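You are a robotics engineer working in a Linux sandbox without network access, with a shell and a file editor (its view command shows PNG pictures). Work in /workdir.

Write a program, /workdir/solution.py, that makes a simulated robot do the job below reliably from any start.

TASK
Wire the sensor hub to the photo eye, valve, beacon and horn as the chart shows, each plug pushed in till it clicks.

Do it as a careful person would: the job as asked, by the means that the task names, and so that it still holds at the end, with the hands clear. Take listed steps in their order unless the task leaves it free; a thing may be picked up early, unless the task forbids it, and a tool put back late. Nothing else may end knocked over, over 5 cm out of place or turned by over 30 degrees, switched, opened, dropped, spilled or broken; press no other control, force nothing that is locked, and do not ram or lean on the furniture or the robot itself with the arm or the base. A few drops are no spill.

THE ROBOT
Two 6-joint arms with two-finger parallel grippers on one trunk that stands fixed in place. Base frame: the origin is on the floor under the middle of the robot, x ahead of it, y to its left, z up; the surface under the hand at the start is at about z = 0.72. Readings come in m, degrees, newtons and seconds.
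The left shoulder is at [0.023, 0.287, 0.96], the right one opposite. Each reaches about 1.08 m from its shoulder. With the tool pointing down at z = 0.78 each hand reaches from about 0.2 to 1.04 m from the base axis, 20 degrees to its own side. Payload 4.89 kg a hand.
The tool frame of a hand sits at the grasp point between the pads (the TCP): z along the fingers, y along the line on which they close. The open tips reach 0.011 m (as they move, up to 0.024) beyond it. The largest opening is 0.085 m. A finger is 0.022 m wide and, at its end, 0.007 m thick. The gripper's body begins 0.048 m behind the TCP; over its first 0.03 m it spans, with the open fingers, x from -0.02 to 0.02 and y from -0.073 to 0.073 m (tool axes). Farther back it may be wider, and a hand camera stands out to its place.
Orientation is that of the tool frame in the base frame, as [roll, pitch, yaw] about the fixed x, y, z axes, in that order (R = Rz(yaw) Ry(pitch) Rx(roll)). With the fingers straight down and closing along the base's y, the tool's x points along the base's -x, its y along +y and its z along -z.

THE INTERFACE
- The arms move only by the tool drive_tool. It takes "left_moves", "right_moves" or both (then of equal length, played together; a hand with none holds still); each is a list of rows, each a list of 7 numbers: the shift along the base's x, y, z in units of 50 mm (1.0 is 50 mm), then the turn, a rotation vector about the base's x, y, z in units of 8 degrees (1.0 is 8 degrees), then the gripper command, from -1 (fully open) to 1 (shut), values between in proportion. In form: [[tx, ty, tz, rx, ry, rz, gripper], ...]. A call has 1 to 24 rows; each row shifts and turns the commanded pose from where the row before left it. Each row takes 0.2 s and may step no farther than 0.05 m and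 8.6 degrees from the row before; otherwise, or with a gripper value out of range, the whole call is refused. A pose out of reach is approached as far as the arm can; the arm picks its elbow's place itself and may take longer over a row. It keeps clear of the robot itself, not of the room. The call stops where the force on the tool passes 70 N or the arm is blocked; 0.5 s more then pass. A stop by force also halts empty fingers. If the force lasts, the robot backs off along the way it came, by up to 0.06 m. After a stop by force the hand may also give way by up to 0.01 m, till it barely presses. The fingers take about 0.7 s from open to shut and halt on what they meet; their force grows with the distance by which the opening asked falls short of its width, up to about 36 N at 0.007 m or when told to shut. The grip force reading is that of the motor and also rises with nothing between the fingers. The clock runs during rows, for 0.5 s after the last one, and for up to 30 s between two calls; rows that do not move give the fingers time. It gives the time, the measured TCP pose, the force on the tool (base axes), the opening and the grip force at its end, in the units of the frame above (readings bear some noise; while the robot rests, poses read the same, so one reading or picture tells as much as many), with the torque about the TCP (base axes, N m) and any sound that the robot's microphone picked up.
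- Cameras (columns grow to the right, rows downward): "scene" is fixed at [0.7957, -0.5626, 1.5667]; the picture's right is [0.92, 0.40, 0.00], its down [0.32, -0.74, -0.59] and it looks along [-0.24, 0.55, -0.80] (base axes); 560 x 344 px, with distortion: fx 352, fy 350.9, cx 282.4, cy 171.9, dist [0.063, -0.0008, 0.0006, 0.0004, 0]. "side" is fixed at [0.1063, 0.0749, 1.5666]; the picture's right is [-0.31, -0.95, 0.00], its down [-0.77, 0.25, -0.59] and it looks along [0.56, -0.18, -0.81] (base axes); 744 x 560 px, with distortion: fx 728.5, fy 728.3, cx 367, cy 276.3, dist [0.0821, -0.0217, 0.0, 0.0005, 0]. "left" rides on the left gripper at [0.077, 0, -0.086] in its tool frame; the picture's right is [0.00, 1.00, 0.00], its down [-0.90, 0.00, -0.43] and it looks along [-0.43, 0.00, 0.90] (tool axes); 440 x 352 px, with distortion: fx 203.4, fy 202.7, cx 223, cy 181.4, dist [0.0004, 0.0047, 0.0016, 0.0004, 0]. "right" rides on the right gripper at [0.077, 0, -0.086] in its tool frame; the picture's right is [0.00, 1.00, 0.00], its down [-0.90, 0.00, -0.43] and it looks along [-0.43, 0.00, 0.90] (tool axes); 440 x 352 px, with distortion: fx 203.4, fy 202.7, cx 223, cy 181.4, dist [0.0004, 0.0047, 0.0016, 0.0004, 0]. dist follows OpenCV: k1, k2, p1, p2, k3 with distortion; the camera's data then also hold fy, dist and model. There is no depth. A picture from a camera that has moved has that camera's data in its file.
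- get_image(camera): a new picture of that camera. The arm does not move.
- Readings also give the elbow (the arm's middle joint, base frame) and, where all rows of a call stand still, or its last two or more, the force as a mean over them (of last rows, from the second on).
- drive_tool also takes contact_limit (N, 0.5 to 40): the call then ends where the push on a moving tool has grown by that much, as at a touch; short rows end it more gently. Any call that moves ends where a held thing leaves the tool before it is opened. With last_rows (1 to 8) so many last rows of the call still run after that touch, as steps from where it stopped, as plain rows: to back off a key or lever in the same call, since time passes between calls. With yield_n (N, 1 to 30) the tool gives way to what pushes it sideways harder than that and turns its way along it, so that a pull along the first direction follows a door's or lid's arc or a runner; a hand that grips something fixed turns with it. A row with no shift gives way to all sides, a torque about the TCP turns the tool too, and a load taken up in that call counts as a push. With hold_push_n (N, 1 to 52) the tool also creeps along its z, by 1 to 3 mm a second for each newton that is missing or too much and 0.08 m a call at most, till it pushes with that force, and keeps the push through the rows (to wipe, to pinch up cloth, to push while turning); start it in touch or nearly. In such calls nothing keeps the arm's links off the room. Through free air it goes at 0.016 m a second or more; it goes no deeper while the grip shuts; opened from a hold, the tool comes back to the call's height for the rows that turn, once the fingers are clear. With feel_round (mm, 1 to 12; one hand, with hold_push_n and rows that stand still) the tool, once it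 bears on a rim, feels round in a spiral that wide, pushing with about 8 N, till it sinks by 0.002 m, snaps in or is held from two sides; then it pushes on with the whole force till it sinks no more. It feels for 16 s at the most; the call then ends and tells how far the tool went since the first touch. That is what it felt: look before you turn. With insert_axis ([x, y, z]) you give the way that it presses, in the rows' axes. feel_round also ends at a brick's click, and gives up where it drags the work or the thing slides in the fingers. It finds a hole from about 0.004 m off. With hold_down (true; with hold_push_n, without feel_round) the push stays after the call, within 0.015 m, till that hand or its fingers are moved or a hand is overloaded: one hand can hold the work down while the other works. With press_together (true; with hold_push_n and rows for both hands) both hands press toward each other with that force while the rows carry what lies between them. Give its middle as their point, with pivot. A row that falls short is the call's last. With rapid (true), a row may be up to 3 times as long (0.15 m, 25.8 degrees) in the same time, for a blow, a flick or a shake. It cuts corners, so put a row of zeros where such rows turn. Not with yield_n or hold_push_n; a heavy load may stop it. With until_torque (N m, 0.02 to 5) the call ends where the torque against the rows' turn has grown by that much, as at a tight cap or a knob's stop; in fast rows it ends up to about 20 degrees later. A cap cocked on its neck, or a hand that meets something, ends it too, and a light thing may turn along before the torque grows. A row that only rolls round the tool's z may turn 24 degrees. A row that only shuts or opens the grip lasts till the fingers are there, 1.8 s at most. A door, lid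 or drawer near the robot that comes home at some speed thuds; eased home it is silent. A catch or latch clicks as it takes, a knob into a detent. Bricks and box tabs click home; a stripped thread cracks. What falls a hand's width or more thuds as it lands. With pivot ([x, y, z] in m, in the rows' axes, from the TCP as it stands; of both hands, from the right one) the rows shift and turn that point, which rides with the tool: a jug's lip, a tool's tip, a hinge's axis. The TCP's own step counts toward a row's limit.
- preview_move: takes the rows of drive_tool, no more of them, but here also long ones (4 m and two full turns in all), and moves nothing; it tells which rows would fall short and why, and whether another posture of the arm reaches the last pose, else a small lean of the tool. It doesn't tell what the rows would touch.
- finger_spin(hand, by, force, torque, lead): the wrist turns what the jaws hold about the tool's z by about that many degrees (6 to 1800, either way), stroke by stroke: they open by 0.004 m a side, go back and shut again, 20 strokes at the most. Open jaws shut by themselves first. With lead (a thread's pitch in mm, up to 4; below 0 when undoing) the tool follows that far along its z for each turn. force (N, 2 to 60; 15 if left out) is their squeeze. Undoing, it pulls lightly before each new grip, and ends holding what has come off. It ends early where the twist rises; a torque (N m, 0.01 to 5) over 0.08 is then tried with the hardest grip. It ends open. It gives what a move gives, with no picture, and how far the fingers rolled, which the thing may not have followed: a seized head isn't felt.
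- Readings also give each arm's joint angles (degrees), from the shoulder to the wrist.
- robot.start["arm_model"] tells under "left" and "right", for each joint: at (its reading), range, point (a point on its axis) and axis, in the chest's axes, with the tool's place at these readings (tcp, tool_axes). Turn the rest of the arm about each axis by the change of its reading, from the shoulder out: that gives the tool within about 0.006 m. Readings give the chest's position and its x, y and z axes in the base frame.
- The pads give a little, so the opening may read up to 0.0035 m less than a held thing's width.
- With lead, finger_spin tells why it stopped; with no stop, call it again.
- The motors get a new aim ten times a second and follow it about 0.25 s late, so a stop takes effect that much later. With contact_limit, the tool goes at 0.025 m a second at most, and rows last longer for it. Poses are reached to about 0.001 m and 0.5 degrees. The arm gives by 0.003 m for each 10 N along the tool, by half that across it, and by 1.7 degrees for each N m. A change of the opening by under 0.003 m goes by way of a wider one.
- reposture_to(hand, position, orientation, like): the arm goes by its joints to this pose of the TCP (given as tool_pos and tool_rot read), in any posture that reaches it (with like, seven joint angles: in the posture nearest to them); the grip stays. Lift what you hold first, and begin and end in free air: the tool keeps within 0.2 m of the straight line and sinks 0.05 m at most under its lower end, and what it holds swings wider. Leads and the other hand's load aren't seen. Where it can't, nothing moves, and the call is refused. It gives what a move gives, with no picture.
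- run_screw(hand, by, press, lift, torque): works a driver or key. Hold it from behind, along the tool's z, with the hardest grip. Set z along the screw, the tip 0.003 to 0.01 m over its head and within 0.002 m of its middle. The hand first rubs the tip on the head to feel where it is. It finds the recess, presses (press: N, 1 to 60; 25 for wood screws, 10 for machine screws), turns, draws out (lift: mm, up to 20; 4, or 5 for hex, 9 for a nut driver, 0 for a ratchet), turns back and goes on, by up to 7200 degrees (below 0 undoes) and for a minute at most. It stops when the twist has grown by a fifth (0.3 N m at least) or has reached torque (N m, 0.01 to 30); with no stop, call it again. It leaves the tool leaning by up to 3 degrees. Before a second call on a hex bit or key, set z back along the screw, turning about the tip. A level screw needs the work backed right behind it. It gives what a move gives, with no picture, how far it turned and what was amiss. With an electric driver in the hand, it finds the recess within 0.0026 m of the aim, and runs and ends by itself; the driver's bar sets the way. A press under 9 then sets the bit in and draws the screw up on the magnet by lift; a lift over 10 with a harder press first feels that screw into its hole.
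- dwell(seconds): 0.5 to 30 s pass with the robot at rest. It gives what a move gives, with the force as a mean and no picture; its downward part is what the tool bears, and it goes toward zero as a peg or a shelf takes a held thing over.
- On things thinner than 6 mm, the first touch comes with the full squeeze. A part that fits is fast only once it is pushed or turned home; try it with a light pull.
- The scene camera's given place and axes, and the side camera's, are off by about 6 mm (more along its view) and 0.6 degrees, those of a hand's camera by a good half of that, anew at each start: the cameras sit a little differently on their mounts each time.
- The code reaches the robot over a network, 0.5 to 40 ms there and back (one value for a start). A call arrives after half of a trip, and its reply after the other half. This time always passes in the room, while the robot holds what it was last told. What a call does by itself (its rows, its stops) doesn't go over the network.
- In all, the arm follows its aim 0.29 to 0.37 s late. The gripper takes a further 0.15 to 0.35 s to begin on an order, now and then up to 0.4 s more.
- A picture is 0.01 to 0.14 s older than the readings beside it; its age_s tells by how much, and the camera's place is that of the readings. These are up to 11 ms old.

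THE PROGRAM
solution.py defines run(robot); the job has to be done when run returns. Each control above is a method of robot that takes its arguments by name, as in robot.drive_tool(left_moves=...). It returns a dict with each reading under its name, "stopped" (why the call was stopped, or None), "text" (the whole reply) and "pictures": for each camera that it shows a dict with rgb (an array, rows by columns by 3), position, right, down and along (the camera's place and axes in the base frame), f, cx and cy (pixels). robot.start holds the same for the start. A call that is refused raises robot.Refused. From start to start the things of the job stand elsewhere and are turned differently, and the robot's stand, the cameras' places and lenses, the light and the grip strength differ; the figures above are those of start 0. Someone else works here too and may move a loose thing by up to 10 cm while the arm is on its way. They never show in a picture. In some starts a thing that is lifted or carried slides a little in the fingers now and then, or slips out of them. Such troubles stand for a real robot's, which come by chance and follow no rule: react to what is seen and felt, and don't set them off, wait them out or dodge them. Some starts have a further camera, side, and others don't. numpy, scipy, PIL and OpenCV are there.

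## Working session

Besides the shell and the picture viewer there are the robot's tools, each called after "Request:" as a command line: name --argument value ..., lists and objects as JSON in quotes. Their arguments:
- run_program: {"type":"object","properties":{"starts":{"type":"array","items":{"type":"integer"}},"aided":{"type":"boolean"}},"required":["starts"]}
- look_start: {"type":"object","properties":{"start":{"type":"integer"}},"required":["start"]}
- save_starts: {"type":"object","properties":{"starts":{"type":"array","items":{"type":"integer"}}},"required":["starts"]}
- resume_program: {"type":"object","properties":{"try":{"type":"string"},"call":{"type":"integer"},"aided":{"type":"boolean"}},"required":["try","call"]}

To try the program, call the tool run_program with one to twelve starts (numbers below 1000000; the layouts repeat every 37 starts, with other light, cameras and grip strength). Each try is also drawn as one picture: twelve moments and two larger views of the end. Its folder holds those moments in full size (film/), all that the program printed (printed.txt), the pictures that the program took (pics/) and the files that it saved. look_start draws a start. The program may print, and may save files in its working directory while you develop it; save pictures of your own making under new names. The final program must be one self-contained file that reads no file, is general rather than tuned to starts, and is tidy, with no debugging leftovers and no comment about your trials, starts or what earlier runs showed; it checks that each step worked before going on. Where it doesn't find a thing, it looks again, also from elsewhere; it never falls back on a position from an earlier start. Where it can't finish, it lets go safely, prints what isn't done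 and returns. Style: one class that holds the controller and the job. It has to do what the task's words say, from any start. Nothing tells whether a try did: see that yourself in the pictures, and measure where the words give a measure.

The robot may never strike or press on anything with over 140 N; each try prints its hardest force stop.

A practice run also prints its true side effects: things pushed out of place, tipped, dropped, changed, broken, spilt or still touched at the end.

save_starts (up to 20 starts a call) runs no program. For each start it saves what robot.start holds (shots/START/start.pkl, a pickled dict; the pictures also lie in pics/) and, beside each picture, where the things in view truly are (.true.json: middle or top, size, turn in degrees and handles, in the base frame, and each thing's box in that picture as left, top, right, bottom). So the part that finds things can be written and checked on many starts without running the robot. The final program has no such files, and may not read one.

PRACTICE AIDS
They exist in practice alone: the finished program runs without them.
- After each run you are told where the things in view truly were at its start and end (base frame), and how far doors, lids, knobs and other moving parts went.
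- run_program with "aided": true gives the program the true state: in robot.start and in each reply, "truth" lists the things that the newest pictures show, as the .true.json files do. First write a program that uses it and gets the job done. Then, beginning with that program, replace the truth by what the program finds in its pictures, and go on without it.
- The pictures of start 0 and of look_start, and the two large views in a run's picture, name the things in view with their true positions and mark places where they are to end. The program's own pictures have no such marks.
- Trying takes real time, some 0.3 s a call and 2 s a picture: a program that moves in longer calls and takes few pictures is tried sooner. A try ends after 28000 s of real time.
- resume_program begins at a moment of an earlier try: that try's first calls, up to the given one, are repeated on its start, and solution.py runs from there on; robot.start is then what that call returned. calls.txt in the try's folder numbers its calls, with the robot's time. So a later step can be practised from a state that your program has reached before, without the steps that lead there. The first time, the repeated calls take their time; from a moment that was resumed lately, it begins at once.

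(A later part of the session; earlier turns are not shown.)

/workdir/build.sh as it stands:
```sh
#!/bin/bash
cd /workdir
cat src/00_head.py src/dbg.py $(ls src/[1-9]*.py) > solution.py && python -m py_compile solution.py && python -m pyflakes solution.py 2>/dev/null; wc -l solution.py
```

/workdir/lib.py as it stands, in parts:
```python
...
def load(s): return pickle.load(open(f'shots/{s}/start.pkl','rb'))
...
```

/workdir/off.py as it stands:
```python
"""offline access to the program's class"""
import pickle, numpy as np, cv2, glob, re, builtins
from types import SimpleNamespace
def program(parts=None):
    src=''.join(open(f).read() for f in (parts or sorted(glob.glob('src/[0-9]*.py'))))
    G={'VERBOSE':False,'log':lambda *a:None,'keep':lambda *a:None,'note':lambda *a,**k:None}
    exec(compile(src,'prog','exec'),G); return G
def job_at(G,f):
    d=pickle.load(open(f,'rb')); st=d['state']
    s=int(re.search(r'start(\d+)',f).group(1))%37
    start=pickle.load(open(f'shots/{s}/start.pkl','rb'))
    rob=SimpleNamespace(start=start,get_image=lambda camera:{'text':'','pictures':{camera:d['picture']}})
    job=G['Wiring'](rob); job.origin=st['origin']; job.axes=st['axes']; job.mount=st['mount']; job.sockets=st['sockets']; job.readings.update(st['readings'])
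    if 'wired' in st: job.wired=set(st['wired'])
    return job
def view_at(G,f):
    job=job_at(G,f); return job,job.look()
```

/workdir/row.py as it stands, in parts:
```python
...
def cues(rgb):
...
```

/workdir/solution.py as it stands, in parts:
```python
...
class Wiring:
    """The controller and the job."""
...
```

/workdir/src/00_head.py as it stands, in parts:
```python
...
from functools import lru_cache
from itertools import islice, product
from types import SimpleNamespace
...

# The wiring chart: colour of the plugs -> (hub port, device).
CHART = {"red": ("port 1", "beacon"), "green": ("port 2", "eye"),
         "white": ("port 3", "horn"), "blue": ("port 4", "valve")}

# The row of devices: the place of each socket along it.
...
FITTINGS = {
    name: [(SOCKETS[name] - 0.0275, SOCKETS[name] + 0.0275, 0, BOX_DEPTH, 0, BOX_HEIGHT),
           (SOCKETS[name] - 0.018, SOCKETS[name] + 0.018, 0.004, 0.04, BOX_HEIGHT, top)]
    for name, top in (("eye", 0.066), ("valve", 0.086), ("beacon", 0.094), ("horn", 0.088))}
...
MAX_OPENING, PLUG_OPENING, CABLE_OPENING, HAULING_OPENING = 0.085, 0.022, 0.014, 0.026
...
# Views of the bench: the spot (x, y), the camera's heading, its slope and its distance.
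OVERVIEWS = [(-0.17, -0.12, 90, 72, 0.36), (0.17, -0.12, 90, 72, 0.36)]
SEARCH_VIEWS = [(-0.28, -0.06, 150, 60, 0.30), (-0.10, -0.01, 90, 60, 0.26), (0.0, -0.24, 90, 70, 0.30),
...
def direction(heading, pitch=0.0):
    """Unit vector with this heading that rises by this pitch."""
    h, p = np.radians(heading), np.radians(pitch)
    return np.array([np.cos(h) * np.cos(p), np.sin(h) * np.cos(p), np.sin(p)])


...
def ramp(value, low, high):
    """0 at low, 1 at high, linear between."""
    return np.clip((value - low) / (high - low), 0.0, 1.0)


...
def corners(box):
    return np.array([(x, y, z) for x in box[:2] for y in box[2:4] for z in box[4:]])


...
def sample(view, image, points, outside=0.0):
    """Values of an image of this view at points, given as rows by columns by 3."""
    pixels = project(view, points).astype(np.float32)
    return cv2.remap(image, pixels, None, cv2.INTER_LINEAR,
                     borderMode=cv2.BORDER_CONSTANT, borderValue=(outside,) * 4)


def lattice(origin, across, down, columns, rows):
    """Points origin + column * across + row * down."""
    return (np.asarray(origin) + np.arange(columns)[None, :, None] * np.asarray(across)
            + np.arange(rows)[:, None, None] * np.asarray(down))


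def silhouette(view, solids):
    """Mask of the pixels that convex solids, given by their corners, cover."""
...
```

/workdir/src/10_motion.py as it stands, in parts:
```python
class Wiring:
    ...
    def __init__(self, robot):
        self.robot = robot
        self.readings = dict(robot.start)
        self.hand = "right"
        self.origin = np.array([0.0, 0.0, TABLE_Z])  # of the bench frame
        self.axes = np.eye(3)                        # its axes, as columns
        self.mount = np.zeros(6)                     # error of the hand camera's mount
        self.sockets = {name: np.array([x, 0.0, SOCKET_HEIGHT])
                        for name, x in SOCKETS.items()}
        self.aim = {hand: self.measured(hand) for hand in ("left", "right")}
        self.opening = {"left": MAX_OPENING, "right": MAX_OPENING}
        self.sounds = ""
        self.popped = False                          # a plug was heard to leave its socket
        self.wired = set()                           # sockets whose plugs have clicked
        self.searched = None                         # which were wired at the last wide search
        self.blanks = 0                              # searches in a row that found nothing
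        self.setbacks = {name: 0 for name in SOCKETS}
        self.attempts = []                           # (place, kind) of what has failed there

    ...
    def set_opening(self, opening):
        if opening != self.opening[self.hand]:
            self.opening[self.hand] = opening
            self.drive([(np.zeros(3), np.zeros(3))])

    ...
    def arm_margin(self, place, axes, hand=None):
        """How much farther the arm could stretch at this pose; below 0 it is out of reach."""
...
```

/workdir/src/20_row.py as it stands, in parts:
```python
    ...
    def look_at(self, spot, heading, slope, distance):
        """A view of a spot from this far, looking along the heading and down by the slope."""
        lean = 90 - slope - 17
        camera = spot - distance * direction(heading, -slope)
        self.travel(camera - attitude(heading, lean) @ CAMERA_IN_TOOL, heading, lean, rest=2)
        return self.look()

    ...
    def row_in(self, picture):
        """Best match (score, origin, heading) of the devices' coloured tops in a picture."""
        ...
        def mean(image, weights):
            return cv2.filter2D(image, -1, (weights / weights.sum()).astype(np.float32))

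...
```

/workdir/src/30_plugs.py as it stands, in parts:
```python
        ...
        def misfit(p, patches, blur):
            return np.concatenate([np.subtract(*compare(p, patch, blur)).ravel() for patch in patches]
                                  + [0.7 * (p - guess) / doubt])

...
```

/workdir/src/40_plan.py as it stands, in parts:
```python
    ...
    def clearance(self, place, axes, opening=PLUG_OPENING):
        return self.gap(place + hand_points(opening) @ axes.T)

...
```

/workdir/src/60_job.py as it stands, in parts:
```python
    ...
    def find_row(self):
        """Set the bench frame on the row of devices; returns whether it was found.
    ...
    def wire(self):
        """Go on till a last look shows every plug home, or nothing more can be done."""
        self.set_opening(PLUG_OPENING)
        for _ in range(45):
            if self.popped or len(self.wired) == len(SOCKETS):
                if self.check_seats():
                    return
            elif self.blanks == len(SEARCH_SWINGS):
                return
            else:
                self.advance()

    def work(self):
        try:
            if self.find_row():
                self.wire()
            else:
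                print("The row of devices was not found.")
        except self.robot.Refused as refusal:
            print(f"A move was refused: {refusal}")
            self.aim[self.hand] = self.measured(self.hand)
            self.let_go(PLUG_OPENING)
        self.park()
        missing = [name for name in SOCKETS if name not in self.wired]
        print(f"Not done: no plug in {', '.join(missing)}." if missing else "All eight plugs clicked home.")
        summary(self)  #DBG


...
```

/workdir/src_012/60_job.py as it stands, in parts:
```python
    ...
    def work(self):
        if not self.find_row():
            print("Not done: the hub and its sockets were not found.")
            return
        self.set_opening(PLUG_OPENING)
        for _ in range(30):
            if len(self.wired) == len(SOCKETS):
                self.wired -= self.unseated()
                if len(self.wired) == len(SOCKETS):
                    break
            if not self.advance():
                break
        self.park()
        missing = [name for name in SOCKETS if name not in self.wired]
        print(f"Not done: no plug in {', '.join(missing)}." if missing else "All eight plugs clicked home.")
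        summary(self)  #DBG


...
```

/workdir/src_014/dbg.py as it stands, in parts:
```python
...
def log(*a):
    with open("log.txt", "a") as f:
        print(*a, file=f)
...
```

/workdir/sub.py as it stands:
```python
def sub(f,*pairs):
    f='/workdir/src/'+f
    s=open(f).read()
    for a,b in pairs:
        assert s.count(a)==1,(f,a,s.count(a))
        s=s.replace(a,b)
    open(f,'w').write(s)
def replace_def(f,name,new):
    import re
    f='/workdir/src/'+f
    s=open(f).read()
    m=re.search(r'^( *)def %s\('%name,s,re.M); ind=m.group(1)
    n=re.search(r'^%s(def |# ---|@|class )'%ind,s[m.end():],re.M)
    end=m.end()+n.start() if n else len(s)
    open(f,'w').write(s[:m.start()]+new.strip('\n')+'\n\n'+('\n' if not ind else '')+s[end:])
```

View /tmp/a.png

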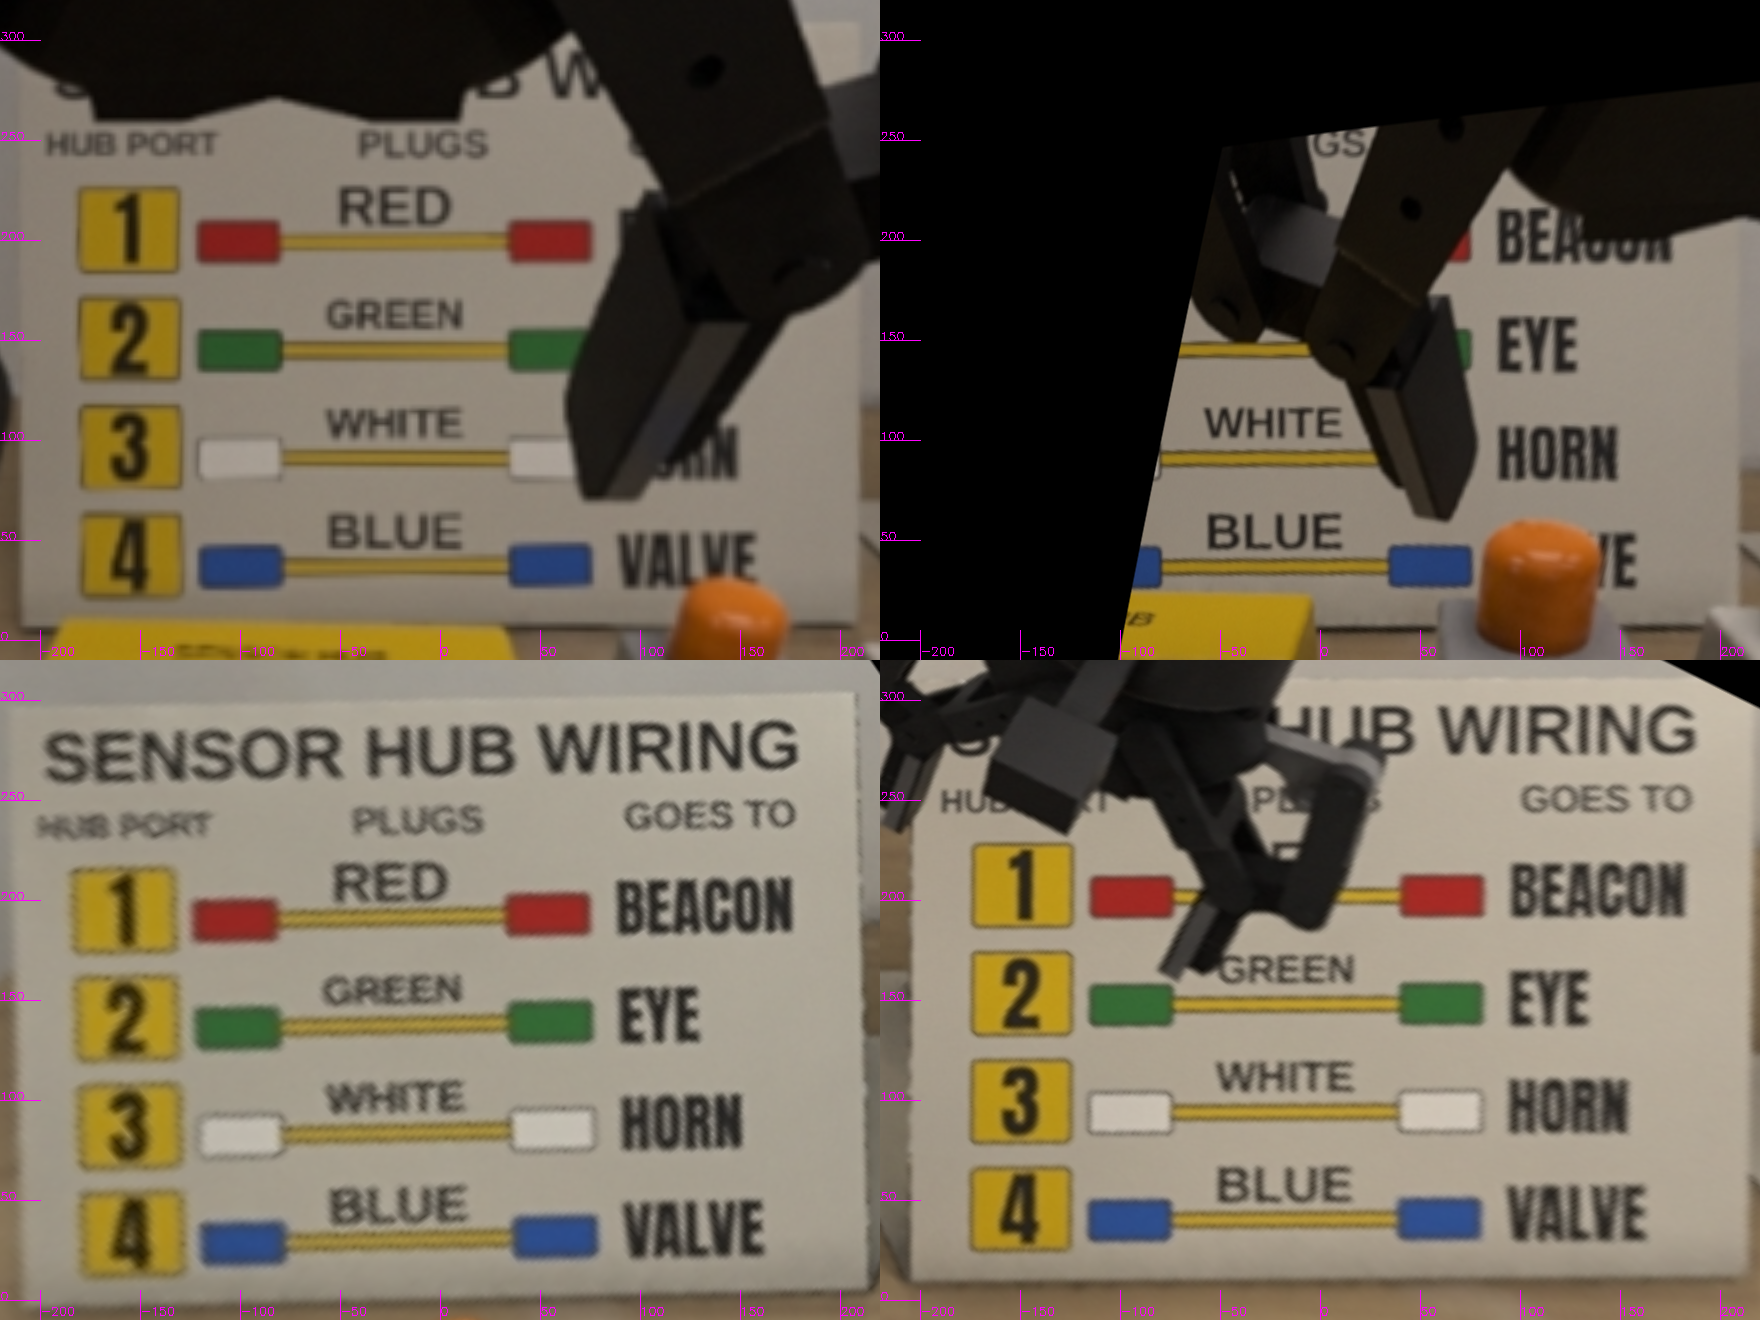

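```bash
cd /workdir && cp -r src src_019 && grep -n "CHART" src/*.py && python - <<'E'
from sub import sub
import re,glob
sub('00_head.py',
('''# The wiring chart: colour of the plugs -> (hub port, device).
CHART = {"red": ("port 1", "beacon"), "green": ("port 2", "eye"),
         "white": ("port 3", "horn"), "blue": ("port 4", "valve")}
''','''# The print of the wiring chart, across and up its sloping face from the middle of its foot.
CHART_SLOPE = 59.5
CHART_ROWS = {"port 1": 0.1994, "port 2": 0.1451, "port 3": 0.0908, "port 4": 0.0365}
NAME_START, NAME_LENGTHS = 0.089, {"eye": 0.040, "horn": 0.060, "valve": 0.069, "beacon": 0.088}
'''),
('from itertools import islice, product','from itertools import islice, permutations, product'),
('''OVERVIEWS = [''','''CHART_VIEWS = [(0.03, 90, 50, 0.42), (0.12, 110, 60, 0.38), (-0.06, 70, 60, 0.38), (0.0, 90, 38, 0.52)]
OVERVIEWS = ['''),
('''        self.aim = {hand''','''        self.chart = {}                              # colour of the plugs -> (hub port, device)
        self.aim = {hand'''))
for f in glob.glob('src/[3-6]*.py'):
    s=open(f).read(); s=re.sub(r'\bCHART\b(?!_)','self.chart',s); open(f,'w').write(s)
open('src/25_chart.py','w').write('''    # -------------------------------------------------------- reading the chart

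    def chart_in(self, view):
        """Where the chart's yellow tiles and lines match best: (score, middle of its foot, heading)."""
        tiles = [(x, y) for x in (-0.174, -0.136) for y in (-0.009, 0.021)]
        lines = [(x, 0) for x in (-0.074, -0.045, 0.0, 0.029)]
        blank = [(-0.186, 0.006), (-0.124, 0.018), (-0.155, -0.021), (-0.086, 0), (0.041, 0),
                 (-0.07, 0.009), (-0.07, -0.009), (0.025, 0.009), (0.025, -0.009)]
        marks = np.array([(x, row + y) for row in CHART_ROWS.values() for x, y in tiles + lines + blank])
        signs = np.tile([1] * len(tiles + lines) + [-1] * len(blank), len(CHART_ROWS))
        yellow = cv2.GaussianBlur(view.cues["cable"], (0, 0), 1.0)
        best = (0.0, np.array([0.0, 0.15, 0.0]), 0.0)
        for step, columns, rows, swings in ((0.004, 101, 71, np.arange(-33, 34, 1.5)),
                                            (0.0007, 21, 21, np.arange(-2, 2.1, 0.25))):
            _, foot, heading = best
            feet = lattice(foot - step * np.array([columns // 2, rows // 2, 0]), [step, 0, 0], [0, step, 0],
                           columns, rows).reshape(-1, 3)
            for angle in heading + swings:
                face = marks @ [direction(angle), direction(angle + 90, CHART_SLOPE)]
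                scores = sample(view, yellow, feet[:, None] + face) @ signs / (signs > 0).sum()
                if scores.max() > best[0]:
                    best = (scores.max(), feet[scores.argmax()], angle)
        return best

    def chart_from(self, view):
        """The wiring that the chart gives, or {} if this view leaves a doubt.

        Each row has the colour of its plugs and a device's name, which is told by its length.
        """
        score, foot, heading = self.chart_in(view)
        face = np.array([direction(heading), direction(heading + 90, CHART_SLOPE)])
        hidden = silhouette(view, [corners(box) for name in (*NAME_LENGTHS, "hub") for box in FITTINGS[name]])
        clear = (view.clear * (1 - hidden)).astype(np.float32)
        levels = np.log(view.rgb.astype(np.float32) + 4)
        colours, misfits = [], []
        for row in CHART_ROWS.values():
            swatches = foot + np.array([[(x, row + y) for x in (-0.11, -0.1, -0.09, 0.045, 0.055, 0.065)]
                                        for y in (0, 0.022)]) @ face
            swatch, paper = np.median(sample(view, levels, swatches), axis=1)
            _, middle, top = np.sort(swatch - paper)
            colours.append(("red", "green", "blue")[np.argmax(swatch - paper)] if top - middle > 0.2 else "white")
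            strip = lattice(foot + np.array([NAME_START, row]) @ face, 0.001 * face[0], 0.002 * face[1], 100, 12)
            grey = sample(view, levels, strip).mean(axis=2)
            ink = ndimage.grey_closing(ramp(grey[-1] - grey[:7].min(axis=0), 0.2, 0.5), 7)
            known = ndimage.minimum_filter1d(sample(view, clear, strip).min(axis=0), 7)
            misfits.append({name: known @ abs(ink - (0.001 * np.arange(100) < length))
                            for name, length in NAME_LENGTHS.items()})
        (best, names), (second, _), *_ = sorted(
            (sum(misfit[name] for misfit, name in zip(misfits, names)), names) for names in permutations(NAME_LENGTHS))
        log("chart", round(score, 2), foot * 1000, heading, colours, names, round(best, 1), round(second, 1))  #DBG
        if score < 0.3 or len(set(colours)) < len(colours) or best > 30 or second < best + 6:
            return {}
        return dict(zip(colours, zip(CHART_ROWS, names)))

    def read_chart(self):
        """Look at the chart behind the devices, from other sides if need be; returns whether it was read."""
        for x, heading, slope, distance in CHART_VIEWS:
            self.chart = self.chart_from(self.look_at(np.array([x, 0.21, 0.14]), heading, slope, distance))
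            if self.chart:
                return True
        return False

''')
sub('60_job.py',
('''            if self.find_row():
                self.wire()
            else:
                print("The row of devices was not found.")
''','''            if not self.find_row():
                print("The row of devices was not found.")
            elif not self.read_chart():
                print("The chart could not be read.")
            else:
                self.wire()
'''),
('''        """Go on till a last look shows every plug home, or nothing more can be done."""
        self.set_opening(PLUG_OPENING)
''','''        """Go on till a last look shows every plug home, or nothing more can be done."""
        self.set_opening(PLUG_OPENING)
'''))
s=open('off.py').read().replace("    if 'wired' in st","    job.chart={'red':('port 1','beacon'),'green':('port 2','eye'),'white':('port 3','horn'),'blue':('port 4','valve')}\n    if 'wired' in st"); open('off.py','w').write(s)
E
./build.sh
cat > t_chart3.py <<'E'
from off import *
import time
G=program(); np.set_printoptions(precision=1,suppress=True)
rows={}
for s in range(37):
    start=pickle.load(open(f'shots/{s}/start.pkl','rb'))
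    job=G['Wiring'](SimpleNamespace(start=start))
    ms={c:job.row_in(p) for c,p in start['pictures'].items()}
    sc,o,h=max(ms.values(),key=lambda m:m[0]); job.origin=o; job.axes=G['turn']('z',h); rows[s]=(o,h)
    m=[]
    for x,heading,slope,d in G['CHART_VIEWS']:
        ax=G['attitude'](heading,73-slope); pl=np.array([x,0.21,0.14])-d*G['direction'](heading,-slope)-ax@G['CAMERA_IN_TOOL']
        m.append(job.arm_margin(pl,ax))
        if s==0: print(pl*1000,job.clearance(pl,ax,0.085))
    print(s,{c:round(float(v[0]),1) for c,v in ms.items()},o*1000,h,np.array(m)*1000)
pickle.dump(rows,open('/tmp/rows.pkl','wb'))
E
python t_chart3.py
```

```text
src/00_head.py:19:CHART = {"red": ("port 1", "beacon"), "green": ("port 2", "eye"),
src/35_seek.py:27:        for colour, sockets in CHART.items():
src/40_plan.py:158:        for name in self.wired.intersection(CHART[plug.colour]):
src/40_plan.py:195:        sockets = sorted(CHART[colour], key=SOCKETS.get)
src/40_plan.py:228:                        - 0.8 * len(self.wired.intersection(CHART[colour]))
src/50_act.py:269:        end.colour, socket = next((colour, name) for colour in CHART for name in CHART[colour] if name not in placed)
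src/50_act.py:270:        straight = 180 * (socket == min(CHART[end.colour], key=SOCKETS.get))
src/60_job.py:38:        for colour, sockets in CHART.items():
1497 solution.pyTraceback (most recent call last):
  File "<stdin>", line 3, in <module>
  File "/workdir/sub.py", line 5, in sub
    assert s.count(a)==1,(f,a,s.count(a))
           ^^^^^^^^^^^^^
AssertionError: ('/workdir/src/00_head.py', '        self.aim = {hand', 0)
Traceback (most recent call last):
  File "/workdir/t_chart3.py", line 11, in <module>
    for x,heading,slope,d in G['CHART_VIEWS']:
                             ~^^^^^^^^^^^^^^^
KeyError: 'CHART_VIEWS'
```

```bash
cd /workdir && python - <<'E'
from sub import sub
import re,glob
sub('00_head.py',
('''# The wiring chart: colour of the plugs -> (hub port, device).
CHART = {"red": ("port 1", "beacon"), "green": ("port 2", "eye"),
         "white": ("port 3", "horn"), "blue": ("port 4", "valve")}
''','''# The print of the wiring chart, across and up its sloping face from the middle of its foot.
CHART_SLOPE = 59.5
CHART_ROWS = {"port 1": 0.1994, "port 2": 0.1451, "port 3": 0.0908, "port 4": 0.0365}
NAME_START, NAME_LENGTHS = 0.089, {"eye": 0.040, "horn": 0.060, "valve": 0.069, "beacon": 0.088}
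'''),
('from itertools import islice, product','from itertools import islice, permutations, product'),
('''OVERVIEWS = [''','''CHART_VIEWS = [(0.03, 90, 50, 0.42), (0.12, 110, 60, 0.38), (-0.06, 70, 60, 0.38), (0.0, 90, 38, 0.52)]
OVERVIEWS = ['''))
sub('10_motion.py',('''        self.aim = {hand''','''        self.chart = {}                              # colour of the plugs -> (hub port, device)
        self.aim = {hand'''))
for f in glob.glob('src/[3-6]*.py'):
    s=open(f).read(); s=re.sub(r'\bCHART\b(?!_)','self.chart',s); open(f,'w').write(s)
open('src/25_chart.py','w').write('''    # -------------------------------------------------------- reading the chart

    def chart_in(self, view):
        """Where the chart's yellow tiles and lines match best: (score, middle of its foot, heading)."""
        tiles = [(x, y) for x in (-0.174, -0.136) for y in (-0.009, 0.021)]
        lines = [(x, 0) for x in (-0.074, -0.045, 0.0, 0.029)]
        blank = [(-0.186, 0.006), (-0.124, 0.018), (-0.155, -0.021), (-0.086, 0), (0.041, 0),
                 (-0.07, 0.009), (-0.07, -0.009), (0.025, 0.009), (0.025, -0.009)]
        marks = np.array([(x, row + y) for row in CHART_ROWS.values() for x, y in tiles + lines + blank])
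        signs = np.tile([1] * len(tiles + lines) + [-1] * len(blank), len(CHART_ROWS))
        yellow = cv2.GaussianBlur(view.cues["cable"], (0, 0), 1.0)
        best = (0.0, np.array([0.0, 0.15, 0.0]), 0.0)
        for step, columns, rows, swings in ((0.004, 101, 71, np.arange(-33, 34, 1.5)),
                                            (0.0007, 21, 21, np.arange(-2, 2.1, 0.25))):
            _, foot, heading = best
            feet = lattice(foot - step * np.array([columns // 2, rows // 2, 0]), [step, 0, 0], [0, step, 0],
                           columns, rows).reshape(-1, 3)
            for angle in heading + swings:
                face = marks @ [direction(angle), direction(angle + 90, CHART_SLOPE)]
                scores = sample(view, yellow, feet[:, None] + face) @ signs / (signs > 0).sum()
                if scores.max() > best[0]:
                    best = (scores.max(), feet[scores.argmax()], angle)
        return best

    def chart_from(self, view):
        """The wiring that the chart gives, or {} if this view leaves a doubt.

        Each row has the colour of its plugs and a device's name, which is told by its length.
        """
        score, foot, heading = self.chart_in(view)
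        face = np.array([direction(heading), direction(heading + 90, CHART_SLOPE)])
        hidden = silhouette(view, [corners(box) for name in (*NAME_LENGTHS, "hub") for box in FITTINGS[name]])
        clear = (view.clear * (1 - hidden)).astype(np.float32)
        levels = np.log(view.rgb.astype(np.float32) + 4)
        colours, misfits = [], []
        for row in CHART_ROWS.values():
            swatches = foot + np.array([[(x, row + y) for x in (-0.11, -0.1, -0.09, 0.045, 0.055, 0.065)]
                                        for y in (0, 0.022)]) @ face
            swatch, paper = np.median(sample(view, levels, swatches), axis=1)
            _, middle, top = np.sort(swatch - paper)
            colours.append(("red", "green", "blue")[np.argmax(swatch - paper)] if top - middle > 0.2 else "white")
            strip = lattice(foot + np.array([NAME_START, row]) @ face, 0.001 * face[0], 0.002 * face[1], 100, 12)
            grey = sample(view, levels, strip).mean(axis=2)
            ink = ndimage.grey_closing(ramp(grey[-1] - grey[:7].min(axis=0), 0.2, 0.5), 7)
            known = ndimage.minimum_filter1d(sample(view, clear, strip).min(axis=0), 7)
            misfits.append({name: known @ abs(ink - (0.001 * np.arange(100) < length))
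                            for name, length in NAME_LENGTHS.items()})
        (best, names), (second, _), *_ = sorted(
            (sum(misfit[name] for misfit, name in zip(misfits, names)), names) for names in permutations(NAME_LENGTHS))
        log("chart", round(score, 2), foot * 1000, heading, colours, names, round(best, 1), round(second, 1))  #DBG
        if score < 0.3 or len(set(colours)) < len(colours) or best > 30 or second < best + 6:
            return {}
        return dict(zip(colours, zip(CHART_ROWS, names)))

    def read_chart(self):
        """Look at the chart behind the devices, from other sides if need be; returns whether it was read."""
        for x, heading, slope, distance in CHART_VIEWS:
            self.chart = self.chart_from(self.look_at(np.array([x, 0.21, 0.14]), heading, slope, distance))
            if self.chart:
                return True
        return False

''')
sub('60_job.py',
('''            if self.find_row():
                self.wire()
            else:
                print("The row of devices was not found.")
''','''            if not self.find_row():
                print("The row of devices was not found.")
            elif not self.read_chart():
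                print("The chart could not be read.")
            else:
                self.wire()
'''))
s=open('off.py').read().replace("    if 'wired' in st","    job.chart={'red':('port 1','beacon'),'green':('port 2','eye'),'white':('port 3','horn'),'blue':('port 4','valve')}\n    if 'wired' in st"); open('off.py','w').write(s)
E
./build.sh; sed -i 's/CHART\[/self.chart[/g' stress_*.py; python t_chart3.py
```

```text
1564 solution.py
[ 30.   44.5 412.7] 0.03
[152.7 120.1 402.6] 0.03
[-92.7 120.1 402.6] 0.03
[ -0.  -87.4 433.9] 0.03
0 {'scene': 3.4, 'right': 3.0, 'left': 2.5, 'side': 3.7} [724.7   4.2 720. ] -44 [ 80.7 -69.6  -4.8 237.1]
1 {'scene': 3.6, 'right': 1.2, 'left': 3.5, 'side': 3.7} [810.3 128.7 720. ] -42 [ -45.3 -194.2 -135.5  117.4]
2 {'scene': 3.6, 'right': 2.4, 'left': 2.3, 'side': 3.4} [774.7  89.2 720. ] -44 [   2.7 -143.8  -90.6  164.1]
3 {'scene': 3.4, 'right': 2.5, 'left': 3.2, 'side': 3.5} [655. 173. 720.] 0 [   6.3 -168.8   11.7  122.4]
4 {'scene': 3.7, 'right': 2.5, 'left': 2.6, 'side': 3.4} [764.7  39.2 720. ] -44 [  34.2 -115.9  -53.   193.5]
5 {'scene': 3.2, 'right': 1.9, 'left': 3.2, 'side': 3.5} [785.3  88.7 720. ] -42 [  -6.3 -156.8  -93.5  154.7]
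6 {'scene': 3.6, 'right': 2.0, 'left': 2.2, 'side': 3.6} [799.7  69.2 720. ] -44 [  -7.  -156.8  -95.3  154.2]
7 {'scene': 3.4, 'right': 1.4, 'left': 1.5, 'side': 3.7} [804.7  84.2 720. ] -44 [ -18.  -166.9 -107.9  143.8]
8 {'scene': 3.2, 'right': 2.8, 'left': 2.7, 'side': 3.7} [724.7  14.2 720. ] -44 [ 76.4 -73.1 -10.6 233.4]
9 {'scene': 3.6, 'right': 2.7, 'left': 2.7, 'side': 3.6} [650.8 158.  720. ] 2 [  15.7 -158.8   28.7  125.1]
10 {'scene': 3.6, 'right': 1.8, 'left': 3.4, 'side': 3.5} [794.7  64.2 720. ] -44 [  -0.6 -150.5  -88.7  160.3]
11 {'scene': 3.4, 'right': 2.5, 'left': 2.4, 'side': 3.6} [794.7  74.2 720. ] -44 [  -5.5 -154.6  -94.9  155.8]
12 {'scene': 3.4, 'right': 3.0, 'left': 2.6, 'side': 3.7} [750.3 128.7 720. ] -42 [  -0.3 -145.2  -96.2  161.3]
13 {'scene': 3.6, 'right': 2.0, 'left': 2.9, 'side': 3.5} [719.7  -0.8 720. ] -44 [ 86.7 -63.7   1.5 242.6]
14 {'scene': 3.6, 'right': 1.8, 'left': 3.4, 'side': 3.7} [829.7 109.2 720. ] -44 [ -49.5 -197.8 -140.6  113.5]
15 {'scene': 3.6, 'right': 1.9, 'left': 1.4, 'side': 3.3} [724.7  74.2 720. ] -44 [ 48.1 -96.3 -47.9 207.6]
16 {'scene': 3.6, 'right': 3.2, 'left': 1.6, 'side': 3.4} [794.7  79.2 720. ] -44 [  -7.9 -156.6  -98.   153.6]
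17 {'scene': 3.4, 'right': 2.2, 'left': 3.4, 'side': 3.6} [714.7  14.2 720. ] -44 [ 84.  -64.8  -4.  240.6]
18 {'scene': 3.5, 'right': 2.9, 'left': 2.8, 'side': 3.5} [780.3  83.7 720. ] -42 [  -0.3 -150.8  -87.2  160.4]
19 {'scene': 3.6, 'right': 2.0, 'left': 1.7, 'side': 3.6} [759.7  34.2 720. ] -44 [  40.4 -109.8  -46.5  199.3]
20 {'scene': 3.6, 'right': 2.8, 'left': 2.4, 'side': 3.5} [ 728.  -415.8  720. ] -88 [192.3  62.9  80.8 340.1]
21 {'scene': 3.3, 'right': 2.0, 'left': 3.3, 'side': 3.5} [789.7  79.2 720. ] -44 [  -3.9 -152.2  -94.5  157.5]
22 {'scene': 3.6, 'right': 2.4, 'left': 1.0, 'side': 3.2} [794.7  74.2 720. ] -44 [  -5.3 -154.4  -94.7  155.9]
23 {'scene': 3.5, 'right': 3.4, 'left': 2.7, 'side': 3.6} [650.8 163.  720. ] 2 [  13.  -161.7   25.3  123.2]
24 {'scene': 3.6, 'right': 3.1, 'left': 2.8, 'side': 3.5} [745.3  53.7 720. ] -42 [  40.9 -109.7  -45.   199.7]
25 {'scene': 3.5, 'right': 2.7, 'left': 3.3, 'side': 3.7} [764.7  39.2 720. ] -44 [  34.  -116.   -53.1  193.3]
26 {'scene': 3.5, 'right': 3.0, 'left': 2.7, 'side': 3.5} [650. 163. 720.] 0 [  15.5 -159.3   21.6  130.3]
27 {'scene': 3.3, 'right': 2.3, 'left': 3.7, 'side': 3.5} [794.7  74.2 720. ] -44 [  -5.3 -154.4  -94.8  156. ]
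28 {'scene': 3.4, 'right': 2.6, 'left': 3.6, 'side': 3.7} [794.7  84.2 720. ] -44 [ -10.2 -158.5 -101.   151.4]
29 {'scene': 3.6, 'right': 3.5, 'left': 2.0, 'side': 3.5} [715.3  18.7 720. ] -42 [ 80.1 -71.3  -3.4 236.2]
30 {'scene': 3.7, 'right': 1.7, 'left': 1.7, 'side': 3.4} [815.3 123.7 720. ] -42 [ -46.8 -196.3 -135.8  115.9]
31 {'scene': 3.5, 'right': 2.0, 'left': 2.7, 'side': 3.6} [745.3 203.7 720. ] -42 [ -38.7 -177.  -144.1  124.2]
32 {'scene': 3.3, 'right': 2.3, 'left': 3.1, 'side': 3.7} [785.3  78.7 720. ] -42 [  -1.7 -152.9  -87.4  159. ]
33 {'scene': 3.6, 'right': 1.7, 'left': 3.5, 'side': 3.5} [810.3 118.7 720. ] -42 [ -40.6 -190.2 -129.4  121.9]
34 {'scene': 3.6, 'right': 1.9, 'left': 3.3, 'side': 3.5} [749.7  44.2 720. ] -44 [  43.6 -105.1  -45.7  202.7]
35 {'scene': 3.2, 'right': 1.2, 'left': 3.1, 'side': 3.9} [715.3  88.7 720. ] -42 [ 46.5 -99.2 -47.5 205.9]
36 {'scene': 3.3, 'right': 2.2, 'left': 1.6, 'side': 3.6} [789.7  84.2 720. ] -44 [  -6.2 -154.1  -97.5  155.3]
```

```bash
cd /workdir && cat > t_chart4.py <<'E'
from off import *
G=program(); np.set_printoptions(precision=0,suppress=True)
rows=pickle.load(open('/tmp/rows.pkl','rb'))
jobs=[]
for s in range(37):
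    job=G['Wiring'](SimpleNamespace(start=pickle.load(open(f'shots/{s}/start.pkl','rb')))); job.origin=rows[s][0]; job.axes=G['turn']('z',rows[s][1]); jobs.append(job)
for x,heading,slope,d in [(0.03,90,38,0.42),(0.03,90,35,0.40),(0.03,90,32,0.38),(0.08,110,35,0.42),(0.08,105,35,0.44),(0.0,65,42,0.42),(0.05,60,40,0.40),(0.05,60,45,0.42),(0.0,90,30,0.52),(0.0,90,38,0.52),(0.0,110,30,0.45)]:
    ax=G['attitude'](heading,73-slope); cam=np.array([x,0.21,0.14])-d*G['direction'](heading,-slope); pl=cam-ax@G['CAMERA_IN_TOOL']
    m=np.array([j.arm_margin(pl,ax) for j in jobs])*1000
    print(x,heading,slope,d,cam*1000,pl*1000,np.sort(m)[[0,1,2,18,-1]],jobs[0].clearance(pl,ax,0.085))
E
python t_chart4.py
```

```text
0.03 90 38 0.42 [  30. -121.  399.] [ 30.  -9. 372.] [ 62.  65.  66. 109. 313.] 0.03
0.03 90 35 0.4 [  30. -118.  369.] [ 30.  -4. 349.] [ 77.  80.  81. 125. 334.] 0.03
0.03 90 32 0.38 [  30. -112.  341.] [ 30.   2. 327.] [ 88.  91.  92. 136. 351.] 0.03
0.08 110 35 0.42 [ 198. -113.  381.] [159.  -7. 361.] [-51. -51. -49.  51. 282.] 0.03
0.08 105 35 0.44 [ 173. -138.  392.] [144. -28. 372.] [-20. -19. -18.  80. 306.] 0.03
0.0 65 42 0.42 [-132.  -73.  421.] [-85.  27. 387.] [ 17.  23.  28.  77. 239.] 0.03
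0.05 60 40 0.4 [-103.  -55.  397.] [-48.  41. 367.] [ 14.  18.  22.  72. 244.] 0.03
0.05 60 45 0.42 [-98. -47. 437.] [-44.  47. 397.] [-19. -17. -13.  35. 205.] 0.03
0.0 90 30 0.52 [  -0. -240.  400.] [  -0. -125.  390.] [181. 183. 183. 243. 436.] 0.03
0.0 90 38 0.52 [  -0. -200.  460.] [ -0. -87. 434.] [113. 116. 117. 157. 340.] 0.03
0.0 110 30 0.45 [ 133. -156.  365.] [ 94. -48. 355.] [ 28.  29.  30. 131. 359.] 0.03
```

```bash
cd /workdir && python - <<'E'
from sub import sub
sub('00_head.py',('CHART_VIEWS = [(0.03, 90, 50, 0.42), (0.12, 110, 60, 0.38), (-0.06, 70, 60, 0.38), (0.0, 90, 38, 0.52)]','CHART_VIEWS = [(0.03, 90, 38, 0.42), (0.0, 65, 42, 0.42), (0.0, 110, 30, 0.45), (0.0, 90, 38, 0.52)]'))
E
./build.sh; cat > only_chart.py <<'E'


def _all_views(self):
    for x, heading, slope, distance in CHART_VIEWS:
        print(self.chart_from(self.look_at(np.array([x, 0.21, 0.14]), heading, slope, distance)))
    return False


Wiring.read_chart = _all_views
E
cat only_chart.py >> solution.py; df -h /workdir | tail -1
```

```text
1564 solution.py
/dev/vda        252G  7.7G   74G  10% /
```

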